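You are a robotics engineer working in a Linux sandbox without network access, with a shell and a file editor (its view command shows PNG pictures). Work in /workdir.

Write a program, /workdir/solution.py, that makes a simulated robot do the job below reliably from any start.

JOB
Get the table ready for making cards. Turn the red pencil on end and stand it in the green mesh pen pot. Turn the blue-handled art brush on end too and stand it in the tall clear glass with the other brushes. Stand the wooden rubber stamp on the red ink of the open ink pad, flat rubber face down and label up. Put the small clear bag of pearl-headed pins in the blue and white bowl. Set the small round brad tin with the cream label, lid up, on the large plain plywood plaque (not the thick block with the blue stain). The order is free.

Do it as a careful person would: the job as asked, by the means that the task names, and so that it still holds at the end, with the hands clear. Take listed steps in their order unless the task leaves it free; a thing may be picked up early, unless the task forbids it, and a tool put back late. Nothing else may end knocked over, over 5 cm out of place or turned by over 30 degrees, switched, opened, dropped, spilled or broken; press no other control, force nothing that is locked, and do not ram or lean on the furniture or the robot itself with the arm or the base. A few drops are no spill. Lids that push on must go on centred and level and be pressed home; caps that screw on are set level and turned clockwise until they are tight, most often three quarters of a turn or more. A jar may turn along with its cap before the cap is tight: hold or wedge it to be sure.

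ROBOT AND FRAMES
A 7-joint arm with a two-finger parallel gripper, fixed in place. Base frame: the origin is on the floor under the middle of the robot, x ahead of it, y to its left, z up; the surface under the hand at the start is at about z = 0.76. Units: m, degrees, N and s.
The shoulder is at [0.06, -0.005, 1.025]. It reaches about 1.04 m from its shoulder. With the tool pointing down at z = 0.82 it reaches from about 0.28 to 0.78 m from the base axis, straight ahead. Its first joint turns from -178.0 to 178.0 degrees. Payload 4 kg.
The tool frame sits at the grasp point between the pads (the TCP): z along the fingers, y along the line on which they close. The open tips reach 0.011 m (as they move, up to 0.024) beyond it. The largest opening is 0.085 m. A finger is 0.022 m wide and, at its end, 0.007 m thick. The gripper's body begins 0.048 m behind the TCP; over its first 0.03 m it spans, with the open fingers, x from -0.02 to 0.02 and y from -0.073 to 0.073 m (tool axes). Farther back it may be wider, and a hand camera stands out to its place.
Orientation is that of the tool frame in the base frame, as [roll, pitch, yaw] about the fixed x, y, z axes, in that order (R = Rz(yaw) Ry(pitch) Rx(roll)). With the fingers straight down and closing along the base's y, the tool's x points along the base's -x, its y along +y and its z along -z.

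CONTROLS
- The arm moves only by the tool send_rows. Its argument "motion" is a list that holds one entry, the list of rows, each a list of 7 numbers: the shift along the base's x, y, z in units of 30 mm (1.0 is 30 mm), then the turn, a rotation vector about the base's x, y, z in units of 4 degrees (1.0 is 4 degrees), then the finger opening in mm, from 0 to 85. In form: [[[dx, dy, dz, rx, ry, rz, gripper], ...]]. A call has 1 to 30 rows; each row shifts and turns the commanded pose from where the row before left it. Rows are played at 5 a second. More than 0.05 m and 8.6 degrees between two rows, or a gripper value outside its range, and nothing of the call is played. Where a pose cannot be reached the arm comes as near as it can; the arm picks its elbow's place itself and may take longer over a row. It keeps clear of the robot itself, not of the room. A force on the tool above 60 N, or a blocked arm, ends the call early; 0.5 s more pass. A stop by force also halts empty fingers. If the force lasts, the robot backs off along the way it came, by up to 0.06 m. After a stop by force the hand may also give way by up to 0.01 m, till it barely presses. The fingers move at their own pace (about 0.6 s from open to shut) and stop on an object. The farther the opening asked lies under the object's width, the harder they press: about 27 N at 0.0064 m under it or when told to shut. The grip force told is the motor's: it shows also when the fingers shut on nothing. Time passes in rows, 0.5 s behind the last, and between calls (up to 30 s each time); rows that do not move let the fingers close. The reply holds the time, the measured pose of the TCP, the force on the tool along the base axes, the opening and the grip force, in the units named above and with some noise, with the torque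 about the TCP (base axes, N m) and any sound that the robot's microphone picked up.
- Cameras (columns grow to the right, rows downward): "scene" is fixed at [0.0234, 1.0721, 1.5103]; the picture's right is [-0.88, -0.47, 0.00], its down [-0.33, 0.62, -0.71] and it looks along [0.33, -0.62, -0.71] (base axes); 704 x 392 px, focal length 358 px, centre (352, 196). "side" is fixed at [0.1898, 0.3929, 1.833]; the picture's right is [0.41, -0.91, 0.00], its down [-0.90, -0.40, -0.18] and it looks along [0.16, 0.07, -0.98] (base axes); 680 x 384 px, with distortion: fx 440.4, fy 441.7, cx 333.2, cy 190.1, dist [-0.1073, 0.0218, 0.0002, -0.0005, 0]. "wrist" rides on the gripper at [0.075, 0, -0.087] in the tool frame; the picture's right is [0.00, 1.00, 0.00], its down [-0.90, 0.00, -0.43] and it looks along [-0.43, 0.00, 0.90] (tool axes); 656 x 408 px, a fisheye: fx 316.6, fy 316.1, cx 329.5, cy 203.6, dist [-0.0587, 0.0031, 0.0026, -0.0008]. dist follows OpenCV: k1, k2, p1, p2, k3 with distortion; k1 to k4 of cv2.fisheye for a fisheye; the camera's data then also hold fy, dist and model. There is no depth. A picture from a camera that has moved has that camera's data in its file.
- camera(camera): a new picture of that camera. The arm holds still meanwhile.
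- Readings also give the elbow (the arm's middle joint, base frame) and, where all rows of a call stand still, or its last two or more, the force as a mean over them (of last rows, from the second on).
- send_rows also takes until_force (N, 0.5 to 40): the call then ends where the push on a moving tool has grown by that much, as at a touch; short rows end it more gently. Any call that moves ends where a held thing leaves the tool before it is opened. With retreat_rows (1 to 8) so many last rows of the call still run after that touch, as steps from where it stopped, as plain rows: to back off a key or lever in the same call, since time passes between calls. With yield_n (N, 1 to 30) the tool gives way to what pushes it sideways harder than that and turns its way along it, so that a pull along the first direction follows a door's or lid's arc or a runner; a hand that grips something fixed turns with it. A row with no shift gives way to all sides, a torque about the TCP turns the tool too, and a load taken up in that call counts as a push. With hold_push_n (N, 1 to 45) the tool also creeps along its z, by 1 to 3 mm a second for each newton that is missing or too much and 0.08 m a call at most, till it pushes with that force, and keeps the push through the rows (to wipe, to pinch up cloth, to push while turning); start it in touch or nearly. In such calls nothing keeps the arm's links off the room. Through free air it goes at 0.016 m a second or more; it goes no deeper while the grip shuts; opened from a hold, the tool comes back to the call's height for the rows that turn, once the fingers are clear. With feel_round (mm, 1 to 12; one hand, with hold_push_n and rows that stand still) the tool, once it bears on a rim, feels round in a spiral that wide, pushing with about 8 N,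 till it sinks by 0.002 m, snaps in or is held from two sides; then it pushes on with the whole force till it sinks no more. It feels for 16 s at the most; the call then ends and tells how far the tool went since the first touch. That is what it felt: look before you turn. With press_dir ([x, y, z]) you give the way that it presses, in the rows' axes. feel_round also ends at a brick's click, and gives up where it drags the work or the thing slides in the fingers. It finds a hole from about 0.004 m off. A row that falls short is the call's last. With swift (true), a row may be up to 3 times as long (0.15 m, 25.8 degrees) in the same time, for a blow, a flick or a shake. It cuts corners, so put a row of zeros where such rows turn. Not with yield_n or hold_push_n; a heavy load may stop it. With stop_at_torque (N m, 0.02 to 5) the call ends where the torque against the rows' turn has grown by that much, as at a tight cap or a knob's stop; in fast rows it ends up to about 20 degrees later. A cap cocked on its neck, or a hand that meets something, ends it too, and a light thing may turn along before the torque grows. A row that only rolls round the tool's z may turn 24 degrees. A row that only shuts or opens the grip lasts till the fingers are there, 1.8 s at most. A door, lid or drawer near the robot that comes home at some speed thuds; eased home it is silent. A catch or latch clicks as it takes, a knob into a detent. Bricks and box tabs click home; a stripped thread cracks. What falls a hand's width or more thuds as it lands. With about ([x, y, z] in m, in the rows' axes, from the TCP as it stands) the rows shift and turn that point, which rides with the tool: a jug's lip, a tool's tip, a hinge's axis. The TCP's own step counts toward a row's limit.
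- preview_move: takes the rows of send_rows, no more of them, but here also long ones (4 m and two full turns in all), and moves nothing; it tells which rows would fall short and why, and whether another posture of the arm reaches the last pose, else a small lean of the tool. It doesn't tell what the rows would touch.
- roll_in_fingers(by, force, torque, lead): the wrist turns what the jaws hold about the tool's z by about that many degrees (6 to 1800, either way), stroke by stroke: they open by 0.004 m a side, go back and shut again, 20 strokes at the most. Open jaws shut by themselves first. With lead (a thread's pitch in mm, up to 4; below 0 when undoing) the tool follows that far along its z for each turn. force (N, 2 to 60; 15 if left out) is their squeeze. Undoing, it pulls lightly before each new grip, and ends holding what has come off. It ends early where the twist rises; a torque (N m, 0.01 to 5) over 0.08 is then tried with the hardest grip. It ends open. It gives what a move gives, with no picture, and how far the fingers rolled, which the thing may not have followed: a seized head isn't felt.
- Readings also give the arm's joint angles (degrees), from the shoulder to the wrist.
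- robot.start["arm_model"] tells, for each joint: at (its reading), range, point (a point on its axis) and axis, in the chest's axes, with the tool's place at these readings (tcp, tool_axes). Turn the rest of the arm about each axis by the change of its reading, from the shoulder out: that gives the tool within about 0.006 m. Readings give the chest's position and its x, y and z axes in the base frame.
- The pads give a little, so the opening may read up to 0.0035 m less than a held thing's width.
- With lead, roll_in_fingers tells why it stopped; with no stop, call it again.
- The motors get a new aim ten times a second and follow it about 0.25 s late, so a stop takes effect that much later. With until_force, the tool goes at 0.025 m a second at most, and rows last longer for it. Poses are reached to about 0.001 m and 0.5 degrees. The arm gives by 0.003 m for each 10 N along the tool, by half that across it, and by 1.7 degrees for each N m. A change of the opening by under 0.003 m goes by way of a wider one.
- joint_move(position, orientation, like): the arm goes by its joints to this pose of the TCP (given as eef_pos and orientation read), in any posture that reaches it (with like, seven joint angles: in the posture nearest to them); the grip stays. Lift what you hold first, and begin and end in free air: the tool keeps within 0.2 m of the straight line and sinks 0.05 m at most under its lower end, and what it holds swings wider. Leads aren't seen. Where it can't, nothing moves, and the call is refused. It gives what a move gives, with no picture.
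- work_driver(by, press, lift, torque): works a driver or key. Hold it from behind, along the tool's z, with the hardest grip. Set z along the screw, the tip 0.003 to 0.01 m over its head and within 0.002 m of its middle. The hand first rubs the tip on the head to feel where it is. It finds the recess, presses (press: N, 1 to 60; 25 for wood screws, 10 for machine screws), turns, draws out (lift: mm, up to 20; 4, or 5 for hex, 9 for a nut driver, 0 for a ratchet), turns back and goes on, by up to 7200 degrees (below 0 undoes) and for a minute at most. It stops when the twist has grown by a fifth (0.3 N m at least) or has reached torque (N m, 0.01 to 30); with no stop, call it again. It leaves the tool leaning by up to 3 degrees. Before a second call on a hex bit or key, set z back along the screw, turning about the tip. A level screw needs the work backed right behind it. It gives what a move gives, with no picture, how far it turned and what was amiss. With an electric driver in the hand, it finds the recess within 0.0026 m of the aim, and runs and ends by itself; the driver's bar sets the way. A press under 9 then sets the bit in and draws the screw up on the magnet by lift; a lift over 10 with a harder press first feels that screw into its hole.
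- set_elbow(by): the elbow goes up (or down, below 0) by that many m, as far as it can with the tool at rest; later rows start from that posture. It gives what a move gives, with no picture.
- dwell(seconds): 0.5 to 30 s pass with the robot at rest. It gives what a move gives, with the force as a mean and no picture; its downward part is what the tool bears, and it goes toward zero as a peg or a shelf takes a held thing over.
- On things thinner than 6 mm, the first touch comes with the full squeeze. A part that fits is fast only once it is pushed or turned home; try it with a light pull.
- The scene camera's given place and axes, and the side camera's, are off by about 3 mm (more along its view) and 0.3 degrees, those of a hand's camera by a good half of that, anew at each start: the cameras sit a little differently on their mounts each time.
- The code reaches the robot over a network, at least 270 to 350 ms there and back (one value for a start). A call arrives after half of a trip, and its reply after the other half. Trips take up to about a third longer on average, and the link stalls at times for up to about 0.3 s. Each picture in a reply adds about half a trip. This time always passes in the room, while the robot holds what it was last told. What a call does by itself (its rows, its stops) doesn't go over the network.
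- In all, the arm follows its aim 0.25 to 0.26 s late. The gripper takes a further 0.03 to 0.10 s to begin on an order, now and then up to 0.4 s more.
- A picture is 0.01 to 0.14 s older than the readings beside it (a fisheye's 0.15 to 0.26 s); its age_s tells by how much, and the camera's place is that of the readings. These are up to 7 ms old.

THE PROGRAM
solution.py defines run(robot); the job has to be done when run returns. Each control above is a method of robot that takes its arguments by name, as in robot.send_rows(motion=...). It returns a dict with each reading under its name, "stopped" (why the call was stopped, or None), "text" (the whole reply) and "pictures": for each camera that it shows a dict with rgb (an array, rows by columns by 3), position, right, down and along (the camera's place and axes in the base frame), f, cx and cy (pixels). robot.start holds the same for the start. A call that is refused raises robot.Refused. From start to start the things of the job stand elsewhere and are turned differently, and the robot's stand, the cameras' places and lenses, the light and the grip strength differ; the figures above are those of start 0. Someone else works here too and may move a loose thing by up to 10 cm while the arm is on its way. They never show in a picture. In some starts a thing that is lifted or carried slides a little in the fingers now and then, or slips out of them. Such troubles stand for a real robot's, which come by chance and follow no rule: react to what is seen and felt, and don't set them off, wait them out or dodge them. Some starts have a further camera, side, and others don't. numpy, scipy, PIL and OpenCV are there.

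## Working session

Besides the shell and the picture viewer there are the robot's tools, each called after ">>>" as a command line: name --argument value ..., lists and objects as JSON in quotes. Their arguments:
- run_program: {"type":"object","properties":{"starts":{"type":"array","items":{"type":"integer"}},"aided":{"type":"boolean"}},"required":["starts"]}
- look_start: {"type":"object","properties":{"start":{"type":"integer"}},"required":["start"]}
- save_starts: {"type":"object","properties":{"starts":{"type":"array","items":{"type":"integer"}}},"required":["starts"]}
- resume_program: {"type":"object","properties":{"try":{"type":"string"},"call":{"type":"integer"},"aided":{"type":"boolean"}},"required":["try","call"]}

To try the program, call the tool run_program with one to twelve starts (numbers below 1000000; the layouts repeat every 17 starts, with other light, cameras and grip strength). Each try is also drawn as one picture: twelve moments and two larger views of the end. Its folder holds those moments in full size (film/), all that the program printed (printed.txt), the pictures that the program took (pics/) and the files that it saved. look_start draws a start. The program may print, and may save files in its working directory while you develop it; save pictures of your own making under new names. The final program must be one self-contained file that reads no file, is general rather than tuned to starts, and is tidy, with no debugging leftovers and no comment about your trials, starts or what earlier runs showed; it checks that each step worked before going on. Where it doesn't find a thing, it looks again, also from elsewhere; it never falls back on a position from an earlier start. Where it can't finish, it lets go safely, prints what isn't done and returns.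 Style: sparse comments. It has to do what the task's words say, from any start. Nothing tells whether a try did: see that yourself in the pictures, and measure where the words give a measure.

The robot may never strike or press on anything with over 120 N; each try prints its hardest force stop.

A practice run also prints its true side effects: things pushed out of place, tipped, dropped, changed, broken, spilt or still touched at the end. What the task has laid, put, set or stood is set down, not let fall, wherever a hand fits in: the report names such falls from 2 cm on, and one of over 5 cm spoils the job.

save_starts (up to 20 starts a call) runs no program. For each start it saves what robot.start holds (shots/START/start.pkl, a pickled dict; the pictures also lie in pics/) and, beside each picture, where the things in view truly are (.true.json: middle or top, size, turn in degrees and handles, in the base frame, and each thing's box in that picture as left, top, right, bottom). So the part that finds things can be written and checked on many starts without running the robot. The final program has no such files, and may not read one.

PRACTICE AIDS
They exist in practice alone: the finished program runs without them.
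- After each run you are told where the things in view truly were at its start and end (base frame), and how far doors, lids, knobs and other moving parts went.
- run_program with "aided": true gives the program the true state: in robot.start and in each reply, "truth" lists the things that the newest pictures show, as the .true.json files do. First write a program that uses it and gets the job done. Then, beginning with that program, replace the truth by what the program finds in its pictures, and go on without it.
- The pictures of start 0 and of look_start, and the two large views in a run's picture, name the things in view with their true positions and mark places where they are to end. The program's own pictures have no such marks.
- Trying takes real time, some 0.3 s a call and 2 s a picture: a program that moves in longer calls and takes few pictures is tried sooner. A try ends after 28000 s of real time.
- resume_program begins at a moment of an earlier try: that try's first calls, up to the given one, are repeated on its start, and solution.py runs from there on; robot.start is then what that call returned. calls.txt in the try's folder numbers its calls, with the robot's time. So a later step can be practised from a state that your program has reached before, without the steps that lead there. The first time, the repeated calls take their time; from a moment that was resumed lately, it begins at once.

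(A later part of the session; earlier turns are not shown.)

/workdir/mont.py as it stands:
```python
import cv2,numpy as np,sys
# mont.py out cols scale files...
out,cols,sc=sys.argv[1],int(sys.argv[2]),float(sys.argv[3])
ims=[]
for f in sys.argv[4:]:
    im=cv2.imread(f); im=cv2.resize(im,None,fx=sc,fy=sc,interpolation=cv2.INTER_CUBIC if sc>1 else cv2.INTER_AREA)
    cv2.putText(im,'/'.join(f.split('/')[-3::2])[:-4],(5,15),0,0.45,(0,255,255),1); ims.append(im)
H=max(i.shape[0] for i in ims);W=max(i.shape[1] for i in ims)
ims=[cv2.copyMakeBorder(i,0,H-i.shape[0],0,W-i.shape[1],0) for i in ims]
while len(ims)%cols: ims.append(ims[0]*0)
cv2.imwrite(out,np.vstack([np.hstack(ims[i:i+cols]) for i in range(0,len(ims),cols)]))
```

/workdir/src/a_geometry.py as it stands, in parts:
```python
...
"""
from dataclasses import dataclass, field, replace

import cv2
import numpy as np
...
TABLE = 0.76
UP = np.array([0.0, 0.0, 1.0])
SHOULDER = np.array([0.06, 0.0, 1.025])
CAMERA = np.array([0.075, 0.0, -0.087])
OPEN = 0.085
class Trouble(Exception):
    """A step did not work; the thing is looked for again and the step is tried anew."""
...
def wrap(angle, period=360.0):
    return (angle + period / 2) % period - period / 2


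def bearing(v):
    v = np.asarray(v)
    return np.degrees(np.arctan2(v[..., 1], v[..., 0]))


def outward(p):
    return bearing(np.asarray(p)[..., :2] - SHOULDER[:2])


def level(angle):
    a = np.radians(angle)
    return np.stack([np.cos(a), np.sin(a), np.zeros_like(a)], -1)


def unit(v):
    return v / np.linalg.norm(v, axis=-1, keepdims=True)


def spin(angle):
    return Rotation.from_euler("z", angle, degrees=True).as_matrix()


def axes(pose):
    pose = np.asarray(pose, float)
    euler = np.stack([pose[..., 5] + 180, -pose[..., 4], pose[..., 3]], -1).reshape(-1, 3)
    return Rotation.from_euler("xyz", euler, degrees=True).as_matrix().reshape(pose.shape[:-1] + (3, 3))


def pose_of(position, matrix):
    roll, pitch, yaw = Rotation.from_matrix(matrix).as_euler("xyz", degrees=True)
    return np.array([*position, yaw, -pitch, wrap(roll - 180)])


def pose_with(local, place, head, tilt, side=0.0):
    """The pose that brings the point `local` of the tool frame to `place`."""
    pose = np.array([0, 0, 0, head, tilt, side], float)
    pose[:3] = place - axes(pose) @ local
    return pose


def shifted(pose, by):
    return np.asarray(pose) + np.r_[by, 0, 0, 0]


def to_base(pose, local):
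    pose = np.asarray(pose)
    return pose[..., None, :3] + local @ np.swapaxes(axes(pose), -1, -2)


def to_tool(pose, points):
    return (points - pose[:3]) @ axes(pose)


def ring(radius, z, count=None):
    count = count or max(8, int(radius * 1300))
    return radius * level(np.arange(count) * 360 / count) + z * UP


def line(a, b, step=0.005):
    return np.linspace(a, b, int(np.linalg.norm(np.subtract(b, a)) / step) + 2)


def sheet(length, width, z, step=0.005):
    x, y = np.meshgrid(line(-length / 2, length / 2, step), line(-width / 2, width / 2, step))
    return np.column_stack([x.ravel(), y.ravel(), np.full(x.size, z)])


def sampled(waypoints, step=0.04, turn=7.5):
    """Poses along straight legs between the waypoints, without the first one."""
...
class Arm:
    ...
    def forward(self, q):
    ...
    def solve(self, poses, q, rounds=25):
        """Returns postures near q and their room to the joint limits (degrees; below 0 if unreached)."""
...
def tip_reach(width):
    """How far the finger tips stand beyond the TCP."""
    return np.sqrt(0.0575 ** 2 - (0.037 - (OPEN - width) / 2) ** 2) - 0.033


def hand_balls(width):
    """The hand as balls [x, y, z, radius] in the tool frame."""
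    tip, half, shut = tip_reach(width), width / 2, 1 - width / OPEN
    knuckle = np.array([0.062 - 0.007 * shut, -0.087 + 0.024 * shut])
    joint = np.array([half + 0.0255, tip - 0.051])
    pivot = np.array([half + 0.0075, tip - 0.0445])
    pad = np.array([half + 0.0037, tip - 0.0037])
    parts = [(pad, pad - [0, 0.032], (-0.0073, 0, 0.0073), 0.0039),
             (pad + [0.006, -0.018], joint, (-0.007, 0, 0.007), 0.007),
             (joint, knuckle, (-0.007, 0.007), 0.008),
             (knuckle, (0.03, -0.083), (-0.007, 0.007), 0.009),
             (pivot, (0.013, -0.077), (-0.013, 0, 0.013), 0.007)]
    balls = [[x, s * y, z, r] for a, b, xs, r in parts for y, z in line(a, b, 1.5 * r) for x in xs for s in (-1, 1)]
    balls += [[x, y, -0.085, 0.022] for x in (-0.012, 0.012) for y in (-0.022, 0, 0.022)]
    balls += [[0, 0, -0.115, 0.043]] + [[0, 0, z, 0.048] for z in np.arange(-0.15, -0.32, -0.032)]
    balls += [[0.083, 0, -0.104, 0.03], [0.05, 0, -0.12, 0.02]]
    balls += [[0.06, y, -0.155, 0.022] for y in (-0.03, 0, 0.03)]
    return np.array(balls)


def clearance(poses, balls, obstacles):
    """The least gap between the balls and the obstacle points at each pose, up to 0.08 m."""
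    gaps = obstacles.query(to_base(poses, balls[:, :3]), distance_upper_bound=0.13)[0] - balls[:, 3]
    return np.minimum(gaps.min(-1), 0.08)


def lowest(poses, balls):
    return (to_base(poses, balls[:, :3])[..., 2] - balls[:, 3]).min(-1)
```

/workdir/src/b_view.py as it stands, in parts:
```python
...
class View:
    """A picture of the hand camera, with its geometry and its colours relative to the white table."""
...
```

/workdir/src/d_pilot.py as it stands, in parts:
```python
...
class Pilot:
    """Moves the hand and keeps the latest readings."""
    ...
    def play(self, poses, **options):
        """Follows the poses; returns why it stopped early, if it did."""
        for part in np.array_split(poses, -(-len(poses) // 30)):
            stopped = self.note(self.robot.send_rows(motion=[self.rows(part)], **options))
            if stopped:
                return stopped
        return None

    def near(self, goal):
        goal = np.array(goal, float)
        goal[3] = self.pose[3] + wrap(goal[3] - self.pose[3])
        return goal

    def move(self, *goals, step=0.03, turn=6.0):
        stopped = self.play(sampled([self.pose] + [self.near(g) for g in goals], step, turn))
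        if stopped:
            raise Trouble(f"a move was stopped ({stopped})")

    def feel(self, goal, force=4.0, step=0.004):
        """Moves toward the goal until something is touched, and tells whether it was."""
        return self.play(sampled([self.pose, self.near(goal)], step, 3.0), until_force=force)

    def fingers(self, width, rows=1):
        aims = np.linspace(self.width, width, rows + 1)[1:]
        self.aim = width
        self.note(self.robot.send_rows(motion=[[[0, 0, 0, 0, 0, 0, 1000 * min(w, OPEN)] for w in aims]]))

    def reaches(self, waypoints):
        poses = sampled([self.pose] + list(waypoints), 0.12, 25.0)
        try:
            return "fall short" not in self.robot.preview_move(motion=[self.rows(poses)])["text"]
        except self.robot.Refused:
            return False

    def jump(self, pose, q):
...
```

```bash
cd /workdir && cat > src/c_things.py <<'E'


# ---------------------------------------------------------------- the things

HEIGHT = {"stamp": 0.028, "pad": 0.014, "tin": 0.022, "plaque": 0.009, "bag": 0.046, "bowl": 0.06,
          "brush": 0.01, "glass": 0.15, "pencil": 0.008, "pot": 0.098}
LENGTH = {"brush": 0.225, "pencil": 0.172}
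FLOOR = {"pad": 0.014, "plaque": 0.009, "bowl": 0.012, "glass": 0.013, "pot": 0.004}
PLACE = {"stamp": "pad", "tin": "plaque", "bag": "bowl", "brush": "glass", "pencil": "pot"}


def block(length, width, height):
    return np.vstack([sheet(length, width, z) for z in line(0.002, height, 0.01)])


def cup(bottom, top, height):
    return np.vstack([ring(bottom + (top - bottom) * z / height, z) for z in line(0, height, 0.007)])


def rod(name):
    return line([-LENGTH[name] / 2, 0, HEIGHT[name] / 2], [LENGTH[name] / 2, 0, HEIGHT[name] / 2])


# Surface points in each thing's own frame: the origin is under its middle, x runs along its length
# (toward the bristles of the brush and the point of the pencil).
SHAPE = {"stamp": block(0.062, 0.032, 0.028), "pad": block(0.11, 0.072, 0.016), "plaque": block(0.12, 0.08, 0.009),
         "tin": np.vstack([cup(0.034, 0.036, 0.022), cup(0.01, 0.024, 0.022)]),
         "bag": np.vstack([block(0.062, 0.06, 0.012), block(0.062, 0.012, 0.046) + [0, 0.024, 0]]),
         "bowl": np.vstack([ring(r, 0.008 + 0.052 * (r / 0.064) ** 3.3) for r in line(0.008, 0.064, 0.002)]),
         "glass": cup(0.026, 0.032, 0.15), "pot": cup(0.038, 0.04, 0.098),
         "brush": rod("brush"), "pencil": rod("pencil")}


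@dataclass
class Thing:
    name: str
    at: np.ndarray
    yaw: float = 0.0
    score: float = 1.0
    contents: np.ndarray = field(default_factory=lambda: np.zeros((0, 3)))

    def place(self, local):
        return self.at + local @ spin(self.yaw).T

    def points(self):
        return np.vstack([self.place(SHAPE[self.name]), self.at + self.contents])


@dataclass
class Hold:
    """Where a held thing's frame sits in the tool frame."""
    name: str
    at: np.ndarray
    matrix: np.ndarray
    width: float

    @classmethod
    def taking(cls, thing, pose, width):
        return cls(thing.name, to_tool(pose, thing.at), axes(pose).T @ spin(thing.yaw), width)

    def place(self, local):
        return self.at + local @ self.matrix.T

    def balls(self):
        points = SHAPE[self.name]
        points = points[::max(1, len(points) // 60)]
        return np.column_stack([self.place(points), np.full(len(points), 0.005)])

    def pose_for(self, local, place, matrix):
        """The pose that turns the thing to `matrix` and brings its point `local` to `place`."""
        turn = matrix @ self.matrix.T
        return pose_of(place - turn @ self.place(local), turn)
E
cat > src/e_plan.py <<'E'


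# ---------------------------------------------------------------- choosing grips and ways to set down

GRIP_STATION = {"brush": 0.064, "pencil": 0.054}


@dataclass
class Option:
    """A chain of poses that leads from free air to a grip or a release."""
    poses: np.ndarray
    opening: float
    cost: float
    width: float = 0.0
    posture: np.ndarray = None


def above(pose, back=0.045, up=0.045):
    return shifted(pose, up * UP - back * axes(pose)[:, 2])


def grip_at(point, head, tilt, width, opening, cost):
    """A grip whose lowest finger corner comes to the height of `point`, with the pads astride it."""
    t = np.radians(tilt)
    if width < 0.02:
        local = np.array([-0.011 * min(1, tilt / 20), 0, tip_reach(width)])
        rise = 0.011 * np.sin(t) * (1 - min(1, tilt / 20))
    else:
        local = np.array([-0.004 * np.sin(t), 0, tip_reach(width) - 0.009])
        rise = 0.009 * np.cos(t) + (0.011 - 0.004 * np.sin(t)) * np.sin(t)
    pose = pose_with(local, point + rise * UP, head, tilt)
    return Option(np.array([above(pose), above(pose, 0.015, 0.015), pose]), opening, cost, width)


def grips(thing, flat=False):
    """The ways to take a thing; `flat` ones only serve to lay it down elsewhere."""
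    name, at, yaw = thing.name, thing.at, thing.yaw
    tilts = (0, 12, 22, 30, 38, 46)
    if name == "stamp":
        return [grip_at(at + 0.007 * UP, yaw + 90 * k, tilt, *((0.062, OPEN) if k % 2 else (0.032, 0.058)),
                        0.5 * (k % 2) + abs(tilt - 15) / 40) for k in range(4) for tilt in tilts]
    if name == "tin":
        return [grip_at(at + 0.005 * UP, outward(at) + turn, tilt, 0.071, OPEN, abs(turn) / 60 + abs(tilt - 15) / 40)
                for turn in range(-90, 91, 15) for tilt in tilts]
    if name == "bag":
        middle = thing.place(np.array([-0.002, 0.007, 0.005]))
        return [grip_at(middle, yaw + 90 * k, tilt, *((0.06, OPEN) if k % 2 else (0.043, 0.078)),
                        0.7 * (k % 2) + abs(tilt - 15) / 40) for k in range(4) for tilt in tilts]
    if flat:
        return [grip_at(thing.place(np.array([station, 0, 0.001])), yaw + turn, tilt, 0.008, 0.03,
                        20 * abs(station - 0.01) + tilt / 30)
                for station in (-0.035, -0.01, 0.01, 0.035) for turn in (0, 180) for tilt in (0, 20, 35)]
    ends, best = ((1,), 55) if name == "brush" else ((1, -1), 48)
    return [grip_at(thing.place(np.array([end * GRIP_STATION[name], 0, 0.001])), yaw + 90 + 90 * end, best + more,
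                    0.008, 0.03, abs(more) / 10 + 0.2 * (end > 0)) for end in ends for more in (-6, -3, 0, 4)]


def upright(head, lean, top):
    """A rod's frame: on end with its end `top` up, leaning by the level vector `lean` (radians)."""
    x = top * unit(UP + lean)
    y = unit(np.cross(level(head), x))
    return np.column_stack([x, y, np.cross(x, y)])


def top_end(hold):
    return 1.0 if hold.matrix[0, 0] + hold.matrix[2, 0] < 0 else -1.0


def foot_of(hold):
    return np.array([-top_end(hold) * LENGTH[hold.name] / 2, 0, HEIGHT[hold.name] / 2])


def free_side(glass):
    """The level direction in which the mouth of the glass is farthest from the brushes in it."""
    standing = glass.contents[glass.contents[:, 2] > 0.13]
    if not len(standing):
        return -level(outward(glass.at))
    sides = level(np.arange(0, 360, 10.0))
    gaps = np.linalg.norm(0.018 * sides[:, None, :2] - standing[:, :2], axis=2)
    return sides[np.argmax(gaps.min(1) + 0.3 * gaps.mean(1))]


def standings(hold, holder, heads):
    """The ways to stand a held rod in its holder, where it ends leaning lightly toward the rim."""
    top, foot, options = top_end(hold), foot_of(hold), []
    for head in heads:
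        side, offset, lean = (free_side(holder), 0.006, 0.09) if holder.name == "glass" else (level(head), 0.009, 0.17)
        spot = holder.at + offset * side
        mouth = hold.pose_for(foot, spot + (HEIGHT[holder.name] + 0.02) * UP, upright(head, 0 * side, top))
        inside = shifted(mouth, -0.05 * UP)
        down = hold.pose_for(foot, spot + FLOOR[holder.name] * UP, upright(head, lean * side, top))
        options.append(Option(np.array([mouth, inside, down]), hold.width + 0.012,
                              abs(wrap(head - outward(holder.at))) / 120))
    return options


def settings(hold, spot, yaws, cost=0.0, tips=(0,)):
    """The ways to set a held thing down level at a spot, or tipped by a few degrees about the jaws' line."""
    options = []
    for yaw in yaws:
        for tip in tips:
            pose = hold.pose_for(np.zeros(3), spot, spin(yaw))
            pose = pose_with(hold.at, spot + abs(tip) * 0.0004 * UP, pose[3], pose[4] + tip, pose[5])
            options.append(Option(np.array([above(pose, 0.02, 0.06), above(pose, 0.003, 0.02), pose]),
                                  min(OPEN, hold.width + 0.016),
                                  cost + abs(tip) / 20 + abs(wrap(pose[3] - outward(spot))) / 120))
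    return options


def placings(hold, target):
    if hold.name in LENGTH:
        return standings(hold, target, outward(target.at) + np.arange(-126, 127, 12))
    spot = target.at + FLOOR[target.name] * UP
    if hold.name == "stamp":
        return [option for skew in (0, -6, 6, -12, 12)
                for option in settings(hold, spot, target.yaw + skew + np.array([0, 180]), abs(skew) / 8)]
    ahead = outward(spot) - bearing(hold.matrix[:2, 0] * [1, -1] / [np.hypot(*hold.matrix[[0, 1], 2]) * 0 + hold.matrix[2, 2] * -1, 1])
    return settings(hold, spot, ahead + np.arange(-75, 76, 15), tips=(0, -12, 12) if hold.name == "bag" else (0,))
E
echo
```

```text
(no output)
```

```bash
cd /workdir && python3 - <<'E'
import re
s=open('src/e_plan.py').read()
s=s.replace('''    y = unit(np.cross(level(head), x))''','''    y = unit(np.cross(x, level(ahead)))''').replace('def upright(head, lean, top):','def upright(ahead, lean, top):')
s=re.sub(r'    ahead = outward\(spot\) - bearing.*\n','    ahead = outward(spot) - bearing(hold.matrix[0])\n',s)
open('src/e_plan.py','w').write(s)
s=open('src/a_geometry.py').read()
s=s.replace('from dataclasses import dataclass, field, replace\n','from dataclasses import dataclass, field, replace\nfrom functools import lru_cache\n').replace('def hand_balls(width):','@lru_cache(maxsize=64)\ndef hand_balls(width):')
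open('src/a_geometry.py','w').write(s)
E
cat > src/f_job.py <<'E'


# ---------------------------------------------------------------- the job

def viewpoint(camera, head, tilt=28.0):
    return pose_with(CAMERA, np.array(camera, float), head, tilt)


SURVEY = [viewpoint((0.34, 0.58, 1.25), 35, 32), viewpoint((0.34, 0.24, 1.25), 5, 32), viewpoint((0.37, -0.08, 1.25), -5, 32),
          viewpoint((0.58, 0.06, 1.25), 0, 32), viewpoint((0.55, 0.44, 1.25), 25, 32)]


class Job:
    def __init__(self, robot):
        self.pilot = Pilot(robot)
        self.eyes = Eyes(robot, self.pilot)
        self.things = {}
        self.hold = None

    # -- getting about

    def obstacles(self, *but):
        points = [thing.points() for name, thing in self.things.items() if name not in but]
        return cKDTree(np.vstack(points + [np.zeros((1, 3))]))

    def routes(self, goal):
        start = self.pilot.pose
        goal = self.pilot.near(goal)
        turn = goal[3] - start[3]
        for head in (goal[3], goal[3] - np.copysign(360, turn))[:1 + (abs(turn) > 20)]:
            end = np.r_[goal[:3], head, goal[4:]]
            middle = (start + end) / 2
            radius = np.linalg.norm([start[:2] - SHOULDER[:2], end[:2] - SHOULDER[:2]], axis=1).mean()
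            yield [start, end]
            for bow in (0, -0.1, 0.1, -0.2):
                middle[:2] = SHOULDER[:2] + (radius + bow) * level(outward((start + end) / 2))[:2]
                for lift in (0, 0.04, 0.08, 0.13, 0.19, 0.26):
                    route = np.array([start, start, middle, end, end])
                    route[1:4, 2] = max(start[2], end[2]) + lift
                    yield list(route)

    def travel(self, goal, then=(), posture=None):
        """Goes to the goal clear of all known things, in a posture that also reaches the poses in `then`."""
        pilot, hold = self.pilot, self.hold
        balls = np.vstack([hand_balls(hold.width), hold.balls()]) if hold else hand_balls(pilot.aim)
        obstacles = self.obstacles(*[hold.name] * bool(hold))
        ends = np.array([pilot.pose, goal])
        least = min(0.03, clearance(ends, balls, obstacles).min()) - 0.004
        floor = min(TABLE + 0.035, lowest(ends, balls).min()) - 0.004
        rated = []
        for route in self.routes(goal):
            poses = sampled(route, 0.03, 10.0)
            if lowest(poses, balls).min() < floor:
                continue
            gaps = clearance(poses, balls, obstacles)
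            if gaps.min() >= least:
                rated.append((len(poses) + 60 * np.maximum(0.06 - gaps, 0).sum(), route))
        rated.sort(key=lambda item: item[0])
        asked = {}
        for _, route in rated:
            way = round(route[-1][3])
            if asked.get(way, 0) >= 3 or pilot.arm.postures(np.array(route))[1].min() < 0:
                continue
            asked[way] = asked.get(way, 0) + 1
            onward = [np.r_[p[:3], route[-1][3] + wrap(p[3] - route[-1][3]), p[4:]] for p in then]
            if pilot.reaches(route[1:] + onward):
                stopped = pilot.play(sampled(route, *((0.03, 6.0) if hold else (0.045, 8.0))))
                if stopped:
                    raise Trouble(f"a move was stopped ({stopped})")
                return
        self.swing(goal, then, posture, balls, obstacles, least)

    def swing(self, goal, then, posture, balls, obstacles, least):
        """Changes the arm's posture high over the table, where no straight way leads to the goal."""
        pilot, arm = self.pilot, self.pilot.arm
        if posture is None:
            posture = arm.postures(*[np.array([p]) for p in (goal, *then)])[0][0]
        for height in (1.0, 1.06, 1.12, 1.18, 1.24, 1.3):
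            for inward in (0, 0.12):
                ends = np.array([pilot.pose, goal])
                ends[:, :3] -= inward * level(outward(ends))
                ends[:, 2] = np.maximum(ends[:, 2], height)
                q, room = arm.solve(ends, np.array([pilot.q, posture]))
                position, matrix, _, _ = arm.forward(np.linspace(*q, 40))
                poses = np.array([pose_of(p, m) for p, m in zip(position, matrix)])
                legs = np.vstack([sampled([pilot.pose, ends[0]]), sampled([ends[1], goal])])
                if (room.min() > 0 and lowest(poses, balls).min() > TABLE + 0.15
                        and clearance(poses, balls, obstacles).min() > 0.04
                        and clearance(legs, balls, obstacles).min() >= least):
                    pilot.move(ends[0], step=0.04)
                    pilot.jump(ends[1], q[1])
                    pilot.move(goal, step=0.04)
                    return
        raise Trouble("no clear way there")

    def rate(self, options, name, target=None):
        """Keeps the options that are in reach and leave the hand room, the best first."""
        arm = self.pilot.arm
        stages = np.array([option.poses for option in options])
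        postures, rooms = arm.postures(*np.swapaxes(stages, 0, 1))
        others = self.obstacles(name, target)
        own = cKDTree(self.things[target].points()) if target in ("bowl", "glass", "pot") else None
        far = max(thing.at[0] for thing in self.things.values())
        kept = []
        for option, q, room, forearm in zip(options, postures, rooms, arm.forearm(postures)):
            if room < 3:
                continue
            balls = hand_balls(option.opening)
            gap = clearance(option.poses, balls, others).min()
            gap = min(gap, others.query(forearm - [0, 0, option.poses[0, 2] - option.poses[-1, 2]])[0].min() - 0.06)
            close = clearance(sampled(option.poses, 0.02), balls, own).min() if own else 1.0
            if gap < 0.003 or close < -0.006 * (target == "glass"):
                continue
            beyond = max(0, to_base(option.poses[-1], balls[:, :3])[:, 0].max() - far)
            cost = option.cost + max(0, 15 - room) / 6 + 100 * max(0, 0.025 - gap) + 200 * max(0, 0.015 - close) + 10 * beyond
            kept.append(replace(option, cost=cost, posture=q))
        return sorted(kept, key=lambda option: option.cost)

    def best_grip(self, thing):
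        """The grip that serves best both for taking the thing and for bringing it to its place."""
        target, best, tried = self.things[PLACE[thing.name]], None, set()
        for grip in self.rate(grips(thing), thing.name):
            if best and grip.cost > best.cost:
                break
            kind = (round(grip.poses[-1, 4]), grip.width)
            if kind in tried:
                continue
            tried.add(kind)
            ways = self.rate(placings(Hold.taking(thing, grip.poses[-1], grip.width), target), thing.name, target.name)
            if ways and (best is None or grip.cost + ways[0].cost < best.cost):
                best = replace(grip, cost=grip.cost + ways[0].cost)
        return best

    # -- looking

    def survey(self):
        pilot = self.pilot
        pilot.aim = 0.0
        pilot.jump(SURVEY[0], pilot.arm.postures(SURVEY[0][None])[0][0])
        views = [self.eyes.look()]
        for pose in SURVEY[1:]:
            self.travel(pose)
            views.append(self.eyes.look())
        self.things = self.eyes.find_all(views)

    def refresh(self, name, *views):
        found = self.eyes.locate(self.things[name], views or [self.eyes.look()])
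        if found is None:
            raise Trouble(f"the {name} is not where it was")
        moved = np.linalg.norm(found.at - self.things[name].at)
        self.things[name] = found
        return moved

    def inspect(self, name):
        thing = self.things[name]
        height = TABLE + (0.42 if name == "glass" else 0.26)
        options = []
        for back, tilt in ((0.02, 28), (0.07, 38), (0.13, 48)):
            for turn in (0, -35, 35):
                for more in (0, 0.07, 0.14):
                    head = outward(thing.at) + turn
                    pose = viewpoint(np.r_[(thing.at - back * level(head))[:2], height + more], head, tilt)
                    options.append(Option(pose[None], self.pilot.aim, 8 * back + abs(turn) / 60 + 10 * more))
        options = self.rate(options, None)
        if not options:
            raise Trouble(f"no place to look at the {name} from")
        self.travel(options[0].poses[0], posture=options[0].posture)
        self.refresh(name)

    def study_glass(self):
        views = []
        glass = self.things["glass"]
        head = outward(glass.at)
        for back, aside in ((0.03, -0.1), (0.15, 0.0), (0.03, 0.1)):
            camera = glass.at - back * level(head) + aside * level(head + 90) + 0.45 * UP
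            self.travel(viewpoint(camera, head, 38))
            views.append(self.eyes.look())
        self.refresh("glass", *views)

    # -- taking and setting down

    def take(self, name, grip):
        pilot, before = self.pilot, self.things[name]
        pilot.aim = OPEN if grip.opening > 0.04 else 0.06
        self.travel(grip.poses[0], grip.poses[1:], grip.posture)
        if self.refresh(name) > 0.015:
            raise Trouble(f"the {name} has been moved")
        thing = self.things[name]
        held = Hold.taking(before, grip.poses[-1], grip.width)
        pose = held.pose_for(np.zeros(3), thing.at, spin(thing.yaw))
        pilot.aim = grip.opening
        pilot.move(above(pose, 0.015, 0.015), step=0.02)
        if name in LENGTH:
            pilot.feel(shifted(pose, 0.003 * UP), 6.0)
            touched = pilot.feel(shifted(pose, -0.006 * UP), 3.0, 0.0012)
            print('touch', name, touched, (pilot.pose - pose).round(4), pilot.force)
            pilot.move(shifted(pilot.pose, 0.0008 * UP))
        elif pilot.feel(pose, 6.0):
            raise Trouble(f"the fingers met something over the {name}")
        pilot.fingers(0.0, 4)
        print('width', name, pilot.width, pilot.force, 'tilt', pilot.pose[4])
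        if abs(pilot.width - grip.width) > (0.005 if name != "bag" else 0.02):
            raise Trouble(f"the fingers missed the {name}")
        self.hold = Hold.taking(thing, pilot.pose, grip.width)
        self.hold.at[1] = held.at[1]
        pilot.move(shifted(pilot.pose, 0.012 * UP), step=0.006)
        pilot.move(shifted(pilot.pose, 0.04 * UP), step=0.015)
        self.eyes.look()

    def release(self, option):
        pilot, hold = self.pilot, self.hold
        pilot.fingers(option.opening, 4)
        self.hold = None
        matrix = axes(pilot.pose) @ hold.matrix
        self.things[hold.name] = Thing(hold.name, to_base(pilot.pose, hold.at[None])[0], bearing(matrix[:, 0]))

    def set_down(self, option):
        pilot = self.pilot
        pilot.move(option.poses[1], step=0.015)
        touched = pilot.feel(shifted(option.poses[2], 0.004 * UP), 4.0) or pilot.feel(shifted(option.poses[2], -0.012 * UP), 3.0, 0.0012)
        print('set', self.hold.name, touched, (pilot.pose - pilot.near(option.poses[2])).round(4), pilot.force)
        self.release(option)
        pilot.move(above(pilot.pose, 0.01, 0.02), above(pilot.pose, 0.04, 0.07), step=0.015)

    def stand(self, option):
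        pilot, hold = self.pilot, self.hold
        holder = self.things[PLACE[hold.name]]
        if pilot.feel(option.poses[1], 3.0):
            raise Trouble(f"the {hold.name} met something at the mouth of the {holder.name}")
        self.eyes.look()
        touched = pilot.feel(shifted(option.poses[2], 0.008 * UP), 3.0) or pilot.feel(shifted(option.poses[2], -0.012 * UP), 2.5, 0.0012)
        print('stand', hold.name, touched, (pilot.pose - pilot.near(option.poses[2])).round(4), pilot.force)
        self.eyes.look(); self.eyes.robot.camera(camera='scene')
        body = to_base(pilot.pose, hold.place(SHAPE[hold.name]))
        self.release(option)
        pilot.move(above(pilot.pose, 0.03, 0.0), above(pilot.pose, 0.07, 0.03), step=0.012)
        del self.things[hold.name]
        holder.contents = np.vstack([holder.contents, body - holder.at])

    def deliver(self, name):
        target = PLACE[name]
        for again in range(3):
            ways = self.rate(placings(self.hold, self.things[target]), name, target)
            if not ways:
                raise Trouble(f"no way to bring the {name} to the {target}")
            self.travel(ways[0].poses[0], ways[0].poses[1:], ways[0].posture)
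            if self.refresh(target) < 0.004:
                break
        print('way', ways[0].poses[-1].round(3), round(ways[0].cost, 2), np.degrees(self.pilot.q).round())
        (self.stand if name in LENGTH else self.set_down)(ways[0])
        self.eyes.look()

    def shift_rod(self, name):
        """Lays a rod down where it can be taken at the slant that standing it up needs."""
        thing, others = self.things[name], self.obstacles(name)
        spots = []
        for dx in np.arange(-0.24, 0.25, 0.06):
            for dy in np.arange(-0.24, 0.25, 0.06):
                for turn in range(-180, 180, 30):
                    moved = replace(thing, at=thing.at + [dx, dy, 0], yaw=thing.yaw + turn)
                    if self.eyes.bare(moved) and others.query(moved.points())[0].min() > 0.035:
                        spots.append((4 * np.hypot(dx, dy) + abs(turn) / 200, moved))
        spots.sort(key=lambda spot: spot[0])
        flat = self.rate(grips(thing, flat=True), name)[:4]
        for _, moved in spots:
            grip = self.rate(grips(moved), name)
            if not grip or grip[0].cost > 0.7:
                continue
            for first in flat:
                hold = Hold.taking(thing, first.poses[-1], first.width)
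                ways = self.rate(settings(hold, moved.at, [moved.yaw]), name)
                if ways and ways[0].cost < 2:
                    self.take(name, first)
                    way = self.rate(settings(self.hold, moved.at, [moved.yaw]), name)[0]
                    self.travel(way.poses[0], way.poses[1:], way.posture)
                    self.set_down(way)
                    return
        raise Trouble(f"no free spot for the {name}")

    def do(self, name):
        if name == "brush":
            self.study_glass()
        else:
            self.inspect(PLACE[name])
        self.inspect(name)
        grip = self.best_grip(self.things[name])
        if name in LENGTH and (grip is None or grip.cost > 4):
            print('shift', name, grip and grip.cost)
            self.shift_rod(name)
            self.inspect(name)
            grip = self.best_grip(self.things[name])
        if grip is None:
            raise Trouble(f"no grip on the {name}")
        print('grip', name, grip.poses[-1].round(3), round(grip.cost, 2))
        self.take(name, grip)
        self.deliver(name)


def run(robot):
    job = Job(robot)
    job.survey()
    for name in PLACE:
        for attempt in range(3):
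            try:
                job.do(name)
                break
            except Trouble as trouble:
                print(f"{name}: {trouble}")
                job.eyes.look(); robot.camera(camera='scene')
                job.pilot.fingers(OPEN)
                job.hold = None
                job.pilot.move(shifted(job.pilot.pose, 0.08 * UP))
                job.eyes.look()
                job.eyes.update(job.things)
    job.survey()
E
cat > src/x_truth_eyes.py <<'E'


import json
NAMES = {"rubber stamp": "stamp", "ink pad": "pad", "round brad tin": "tin", "plywood plaque": "plaque", "bag of pearl pins": "bag",
         "cereal bowl": "bowl", "art brush": "brush", "tall glass": "glass", "pencil": "pencil", "pen pot": "pot"}
class Eyes:
    def __init__(self, robot, pilot):
        self.robot, self.pilot, self.known, self.log, self.others = robot, pilot, {}, [], {}
        self.learn(robot.start['truth'])
    def learn(self, truth):
        for t in truth:
            n = NAMES.get(t['name'])
            if not n or (n == 'pad' and 'top' not in t): continue
            c = np.array(t.get('centre', t.get('top')))
            if n == 'brush' and t['tilt'] > 60 and c[2] > .85:
                lean = np.radians(abs(90 - t['tilt'])); d = np.sin(lean) * level(t['yaw']) + np.cos(lean) * UP
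                if len(self.others) < 3: self.others.setdefault(t['tilt'], line(c - .1125 * d, c + .1125 * d) - self.known['glass'].at) if 'glass' in self.known else None
                continue
            self.known[n] = Thing(n, np.r_[c[:2], TABLE], t['yaw'])
    def look(self):
        r = self.robot.camera(camera='wrist')
        self.learn(r['truth'])
        pic = r['pictures']['wrist']
        self.log.append(dict(position=np.array(pic['position']).tolist(), pose=self.pilot.pose.tolist(), width=self.pilot.width, truth=r['truth']))
        json.dump(self.log, open('views.json', 'w'))
        return View(pic, self.pilot.pose, self.pilot.width)
    def get(self, n):
        t = replace(self.known[n])
        if n == 'glass' and self.others: t.contents = np.vstack(list(self.others.values()))
        return t
    def find_all(self, views): return {n: self.get(n) for n in self.known}
    def update(self, things):
        for n in things: things[n] = replace(self.get(n), contents=things[n].contents)
    def locate(self, thing, views): return self.get(thing.name)
    def bare(self, thing):
        if not hasattr(self, 'x0'): self.x0 = min(self.known['pad'].at[0], self.known['glass'].at[0] + .1) - .42
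        p = thing.points()
        return p[:, 0].min() > max(self.x0, .3) and p[:, 0].max() < self.x0 + .3 and p[:, 1].min() > -.15
E
cat src/a_geometry.py src/b_view.py src/c_things.py src/x_truth_eyes.py src/d_pilot.py src/e_plan.py src/f_job.py > solution.py; python3 -c "import solution"
```

```text
(no output)
```

>>> run_program --starts '[0]' --aided true

```text
start 0: the program crashed; ended at 11 s after 2 calls; force stops 0; side effects: none; picture: runs/004_start0/film.png
truly, at the start (base frame, m): pencil middle [0.325, 0.491, 0.764], turned 104.0 degrees; pen pot middle [0.459, 0.439, 0.809], turned -123.0 degrees; art brush middle [0.364, 0.278, 0.765], turned 53.0 degrees; tall glass middle [0.625, 0.22, 0.835], turned 149.0 degrees; rubber stamp middle [0.513, 0.315, 0.774], turned -85.0 degrees; ink pad top [0.745, 0.423, 0.774], turned -170.0 degrees; bag of pearl pins middle [0.429, 0.625, 0.783], turned -104.0 degrees; cereal bowl middle [0.379, 0.755, 0.79], turned 4.0 degrees; round brad tin middle [0.606, 0.572, 0.769], turned -138.0 degrees; plywood plaque middle [0.228, 0.767, 0.764], turned 171.0 degrees; art brush middle [0.605, 0.213, 0.886], turned -161.0 degrees; art brush middle [0.605, 0.225, 0.886], turned 168.0 degrees; art brush middle [0.629, 0.2, 0.884], turned -116.0 degrees; cream mount board middle [0.5, 0.1, 0.761], turned -81.0 degrees; grey mount board middle [0.595, 0.1, 0.761], turned -97.0 degrees
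truly, at the end (base frame, m): pencil middle [0.325, 0.491, 0.764], turned 104.0 degrees; pen pot middle [0.459, 0.439, 0.809], turned -123.0 degrees; art brush middle [0.364, 0.278, 0.765], turned 53.0 degrees; tall glass middle [0.625, 0.22, 0.835], turned 149.0 degrees; rubber stamp middle [0.513, 0.315, 0.774], turned -85.0 degrees; ink pad top [0.745, 0.423, 0.774], turned -170.0 degrees; bag of pearl pins middle [0.429, 0.625, 0.783], turned -104.0 degrees; cereal bowl middle [0.379, 0.755, 0.79], turned 4.0 degrees; round brad tin middle [0.606, 0.572, 0.769], turned -138.0 degrees; plywood plaque middle [0.228, 0.767, 0.764], turned 171.0 degrees
Traceback (most recent call last):
  File "solution.py", line 864, in run
    job.survey()
    ~~~~~~~~~~^^
  File "solution.py", line 705, in survey
    self.travel(pose)
    ~~~~~~~~~~~^^^^^^
  File "solution.py", line 609, in travel
    obstacles = self.obstacles(*[hold.name] * bool(hold))
                                 ^^^^^^^^^
AttributeError: 'NoneType' object has no attribute 'name'
```

```bash
cd /workdir && sed -i 's/self.obstacles(\*\[hold.name\] \* bool(hold))/self.obstacles(hold and hold.name)/; s/        pilot.aim = 0.0$/        pilot.fingers(0.0)/' src/f_job.py && cat > build_aided.sh <<'E'
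cat src/a_geometry.py src/b_view.py src/c_things.py src/x_truth_eyes.py src/d_pilot.py src/e_plan.py src/f_job.py > solution.py; python3 -c "import solution"; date
E
sh build_aided.sh
```

```text
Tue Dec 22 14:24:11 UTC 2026
```

>>> run_program --starts '[0]' --aided true

```text
start 0: the program ran to its end; ended at 381 s after 253 calls; force stops 0; side effects: none; picture: runs/005_start0/film.png
truly, at the start (base frame, m): pencil middle [0.325, 0.491, 0.764], turned 104.0 degrees; pen pot middle [0.459, 0.439, 0.809], turned -123.0 degrees; art brush middle [0.364, 0.278, 0.765], turned 53.0 degrees; tall glass middle [0.625, 0.22, 0.835], turned 149.0 degrees; rubber stamp middle [0.513, 0.315, 0.774], turned -85.0 degrees; ink pad top [0.745, 0.423, 0.774], turned -170.0 degrees; bag of pearl pins middle [0.429, 0.625, 0.783], turned -104.0 degrees; cereal bowl middle [0.379, 0.755, 0.79], turned 4.0 degrees; round brad tin middle [0.606, 0.572, 0.769], turned -138.0 degrees; plywood plaque middle [0.228, 0.767, 0.764], turned 171.0 degrees; art brush middle [0.605, 0.213, 0.886], turned -161.0 degrees; art brush middle [0.605, 0.225, 0.886], turned 168.0 degrees; art brush middle [0.629, 0.2, 0.884], turned -116.0 degrees; cream mount board middle [0.5, 0.1, 0.761], turned -81.0 degrees; grey mount board middle [0.595, 0.1, 0.761], turned -97.0 degrees
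truly, at the end (base frame, m): pencil middle [0.541, 0.405, 0.834], turned -152.0 degrees; pen pot middle [0.528, 0.397, 0.809], turned -123.0 degrees; art brush middle [0.367, 0.274, 0.765], turned 115.0 degrees; tall glass middle [0.625, 0.22, 0.835], turned 149.0 degrees; rubber stamp middle [0.745, 0.423, 0.788], turned -170.0 degrees; ink pad top [0.745, 0.423, 0.774], turned -170.0 degrees; bag of pearl pins middle [0.429, 0.625, 0.783], turned -104.0 degrees; cereal bowl middle [0.379, 0.755, 0.79], turned 4.0 degrees; round brad tin middle [0.228, 0.768, 0.778], turned -122.0 degrees; plywood plaque middle [0.228, 0.767, 0.764], turned 171.0 degrees; art brush middle [0.605, 0.225, 0.886], turned 168.0 degrees; art brush middle [0.605, 0.213, 0.886], turned -161.0 degrees; art brush middle [0.629, 0.2, 0.884], turned -116.0 degrees; yarn pompom middle [0.804, 0.572, 0.917], turned -91.0 degrees; right chest handle middle [0.855, 0.55, 0.895], turned to 70.0 degrees (shut -50.0, open 78.0); ink pad middle [0.751, 0.387, 0.768], turned -170.0 degrees
truly, parts that move: right chest handle turns from -50 (shut) to 78 (open) degrees: 70 at the start, 70 to 70 on the way, 70 at the end; right chest buckle turns from 170 (shut) to 0 (open) degrees: 22 at the start, 22 to 22 on the way, 22 at the end; charm organiser right clip turns from 0 (shut) to 100 (open) degrees: -0 at the start, -0 to -0 on the way, -0 at the end
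he tool got [-2.000e-04  1.100e-03  1.000e-04  2.547e-01 -1.000e-01 -1.000e-01] [-0.6  0.1  0.7]
bag: no grip on the bag
bag: no grip on the bag
bag: no grip on the bag
shift brush None
touch brush stopped in row 7: the force on the tool changed by as much as was asked; the commanded pose now lies on the row's line, as far along as the tool got [ 0.0005 -0.0002 -0.0022 -0.1     0.      0.1   ] [-0.1 -1.3  0.4]
width brush 0.0088 [ 0.3 -0.2  0. ] tilt -0.2000000000000003
set brush stopped in row 5: the force on the tool changed by as much as was asked; the commanded pose now lies on the row's line, as far along as the tool got [ 6.e-04  1.e-04  2.e-04  2.e-01 -3.e-01  0.e+00] [0.3 0.2 0.5]
grip brush [  0.335   0.35    0.784 293.     55.      0.   ] 2.54
touch brush stopped in row 8: the force on the tool changed by as much as was asked; the commanded pose now lies on the row's line, as far along as the tool got [ 0.0002  0.0006 -0.0018  0.1    -0.2    -0.1   ] [0.1 1.  1.3]
width brush 0.0068 [-0.2 -0.6  0. ] tilt 54.800000000000004
brush: no clear way there
grip brush [  0.337   0.348   0.784 293.     55.      0.   ] 2.54
touch brush stopped in row 7: the force on the tool changed by as much as was asked; the commanded pose now lies on the row's line, as far along as the tool got [-0.0013 -0.0003 -0.0015  0.1     0.     -0.1   ] [ 0.6 -1.4  0.9]
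width brush 0.0068 [-0.6 -0.4  1.5] tilt 55.10000000000001
brush: no clear way there
grip brush [  0.335   0.346   0.784 294.     55.      0.   ] 2.54
touch brush stopped in row 7: the force on the tool changed by as much as was asked; the commanded pose now lies on the row's line, as far along as the tool got [ 0.0e+00 -2.0e-04 -1.6e-03  4.0e-01 -0.0e+00 -1.0e-01] [-0.4 -0.2  0. ]
width brush 0.0068 [ 0.1 -0.6  2.9] tilt 55.1
brush: no clear way there
grip pencil [  0.341   0.428   0.786 104.     48.      0.   ] 0.05
touch pencil stopped in row 8: the force on the tool changed by as much as was asked; the commanded pose now lies on the row's line, as far along as the tool got [-3.0e-04  2.0e-04 -1.6e-03  3.0e-01  1.0e-01 -2.0e-01] [0.7 0.  0. ]
width pencil 0.0076 [ 0.1 -0.2 -0.1] tilt 48.0
way [   0.541    0.405    0.916 -145.84   -32.352   -0.433] 0.05 [ 22.  21. -29. 103.  46.  23. 132.]
stand pencil stopped in row 9: the force on the tool changed by as much as was asked; the commanded pose now lies on the row's line, as far along as the tool got [ 0.0011 -0.0009  0.0003  0.04    0.0517  0.0334] [0.5 0.1 0.8]
```

```bash
cd /workdir; cut -c1-60,140-260 runs/005_start0/printed.txt | head -14; ls runs/005_start0; ls runs/005_start0/pics/*.png | wc -l
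```

```text
grip stamp [ 0.513  0.311  0.793 95.    22.     0.   ] 0.69
width stamp 0.0321 [-0.2 -0.7 -0.9] tilt 22.39999999999998
way [ 0.74   0.422  0.809  9.9   22.4    0.1  ] 0.5 [ 34.  6
set stamp stopped in row 8: the force on the tool changed byong as the tool got [ 6.e-04  1.e-04 -1.e-04 -2.e-01  2.e-01 -3.e-01] [-0.4  0.2  1.2]
grip tin [ 0.605  0.571  0.784 46.332 22.     0.   ] 0.3
width tin 0.0723 [-0.5  0.3 -1.1] tilt 22.099999999999998
way [ 0.227  0.765  0.793 62.645 22.1   -0.1  ] 0.12 [ 76.  
set tin stopped in row 5: the force on the tool changed by ag as the tool got [-2.000e-04  1.100e-03  1.000e-04  2.547e-01 -1.000e-01 -1.000e-01] [-0.6  0.1  0.7]
bag: no grip on the bag
bag: no grip on the bag
bag: no grip on the bag
shift brush None
touch brush stopped in row 7: the force on the tool changed along as the tool got [ 0.0005 -0.0002 -0.0022 -0.1     0.      0.1   ] [-0.1 -1.3  0.4]
width brush 0.0088 [ 0.3 -0.2  0. ] tilt -0.2000000000000003
calls.txt
film
film.png
pics
printed.txt
solution.py
views.json
79
```

View /workdir/runs/005_start0/film.png

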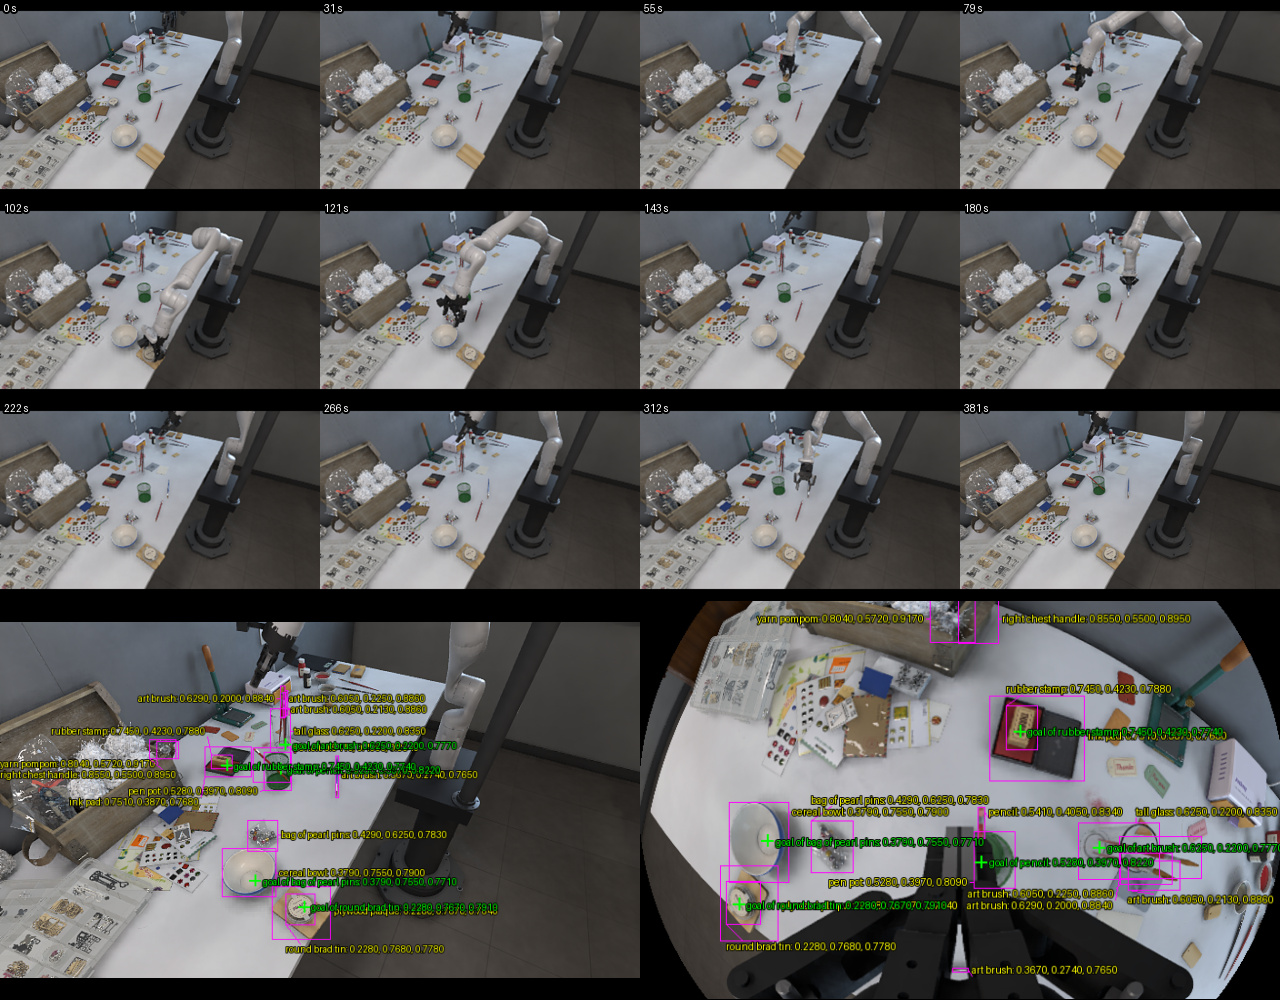

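```bash
cd /workdir; P=runs/005_start0/pics; ls $P/*.png | tail -16 | xargs -n1 basename | tr '\n' ' '; python3 mont.py v/a.png 3 0.9 $(ls $P/*.png | tail -14 | head -9); python3 - <<'E'
import json
L=json.load(open('runs/005_start0/views.json'))
for i,v in enumerate(L[-14:]):
    print(i,[round(x,3) for x in v['pose']],[(t['name'],t['centre'],t['yaw'],t['tilt']) for t in v['truth'] if t['name'] in('pencil','pen pot')])
E
```

```text
236_scene.png 239_wrist.png 242_wrist.png 245_wrist.png 248_wrist.png 257_wrist.png 262_wrist.png 264_wrist.png 267_wrist.png 268_scene.png 271_wrist.png 274_wrist.png 278_wrist.png 281_wrist.png 284_wrist.png 289_wrist.png 0 [0.334, 0.346, 0.914, -65.6, 55.1, 0.0] [('pencil', [0.325, 0.491, 0.764], 104.0, 0), ('pen pot', [0.459, 0.439, 0.809], -123.0, 0)]
1 [0.428, 0.405, 0.909, 47.5, 28.3, 0.1] [('pencil', [0.325, 0.491, 0.764], 104.0, 0), ('pen pot', [0.529, 0.398, 0.809], -123.0, 0)]
2 [0.305, 0.449, 0.906, 61.8, 28.1, -0.4] [('pencil', [0.325, 0.491, 0.764], 104.0, 0), ('pen pot', [0.529, 0.398, 0.809], -123.0, 0)]
3 [0.348, 0.398, 0.861, 103.9, 47.8, 0.3] [('pencil', [0.325, 0.491, 0.764], 104.0, 0), ('pen pot', [0.529, 0.398, 0.809], -123.0, 0)]
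4 [0.34, 0.428, 0.836, 103.8, 48.0, -0.2] [('pencil', [0.325, 0.491, 0.815], 104.0, 0), ('pen pot', [0.529, 0.398, 0.809], -123.0, 0)]
5 [0.519, 0.389, 1.028, -146.4, -41.7, -0.8] [('pencil', [0.535, 0.401, 0.963], 173.0, 90), ('pen pot', [0.529, 0.398, 0.809], -123.0, 0)]
6 [0.52, 0.393, 0.98, -145.5, -42.0, -0.1] [('pencil', [0.538, 0.404, 0.915], -42.0, 90), ('pen pot', [0.529, 0.398, 0.809], -123.0, 0)]
7 [0.542, 0.405, 0.916, -145.8, -32.3, -0.4] [('pencil', [0.55, 0.41, 0.849], -147.0, 80), ('pen pot', [0.528, 0.397, 0.809], -123.0, 0)]
8 [0.51, 0.383, 1.006, -145.8, -32.3, -0.4] [('pencil', [0.541, 0.405, 0.834], -152.0, 56), ('pen pot', [0.528, 0.397, 0.809], -123.0, 0)]
9 [0.326, 0.57, 1.137, 35.2, 32.0, -0.2] [('pencil', [0.541, 0.405, 0.834], -152.0, 56), ('pen pot', [0.528, 0.397, 0.809], -123.0, 0)]
10 [0.322, 0.236, 1.137, 4.6, 32.0, 0.7] [('pencil', [0.541, 0.405, 0.834], -152.0, 56), ('pen pot', [0.528, 0.397, 0.809], -123.0, 0)]
11 [0.357, -0.075, 1.134, -4.8, 32.2, -0.5] [('pencil', [0.541, 0.405, 0.834], -152.0, 56), ('pen pot', [0.528, 0.397, 0.809], -123.0, 0)]
12 [0.558, 0.06, 1.135, 0.1, 31.7, -0.2] [('pencil', [0.541, 0.405, 0.834], -152.0, 56), ('pen pot', [0.528, 0.397, 0.809], -123.0, 0)]
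13 [0.534, 0.429, 1.138, 25.0, 32.2, 0.1] [('pencil', [0.541, 0.405, 0.834], -152.0, 56), ('pen pot', [0.528, 0.397, 0.809], -123.0, 0)]
```

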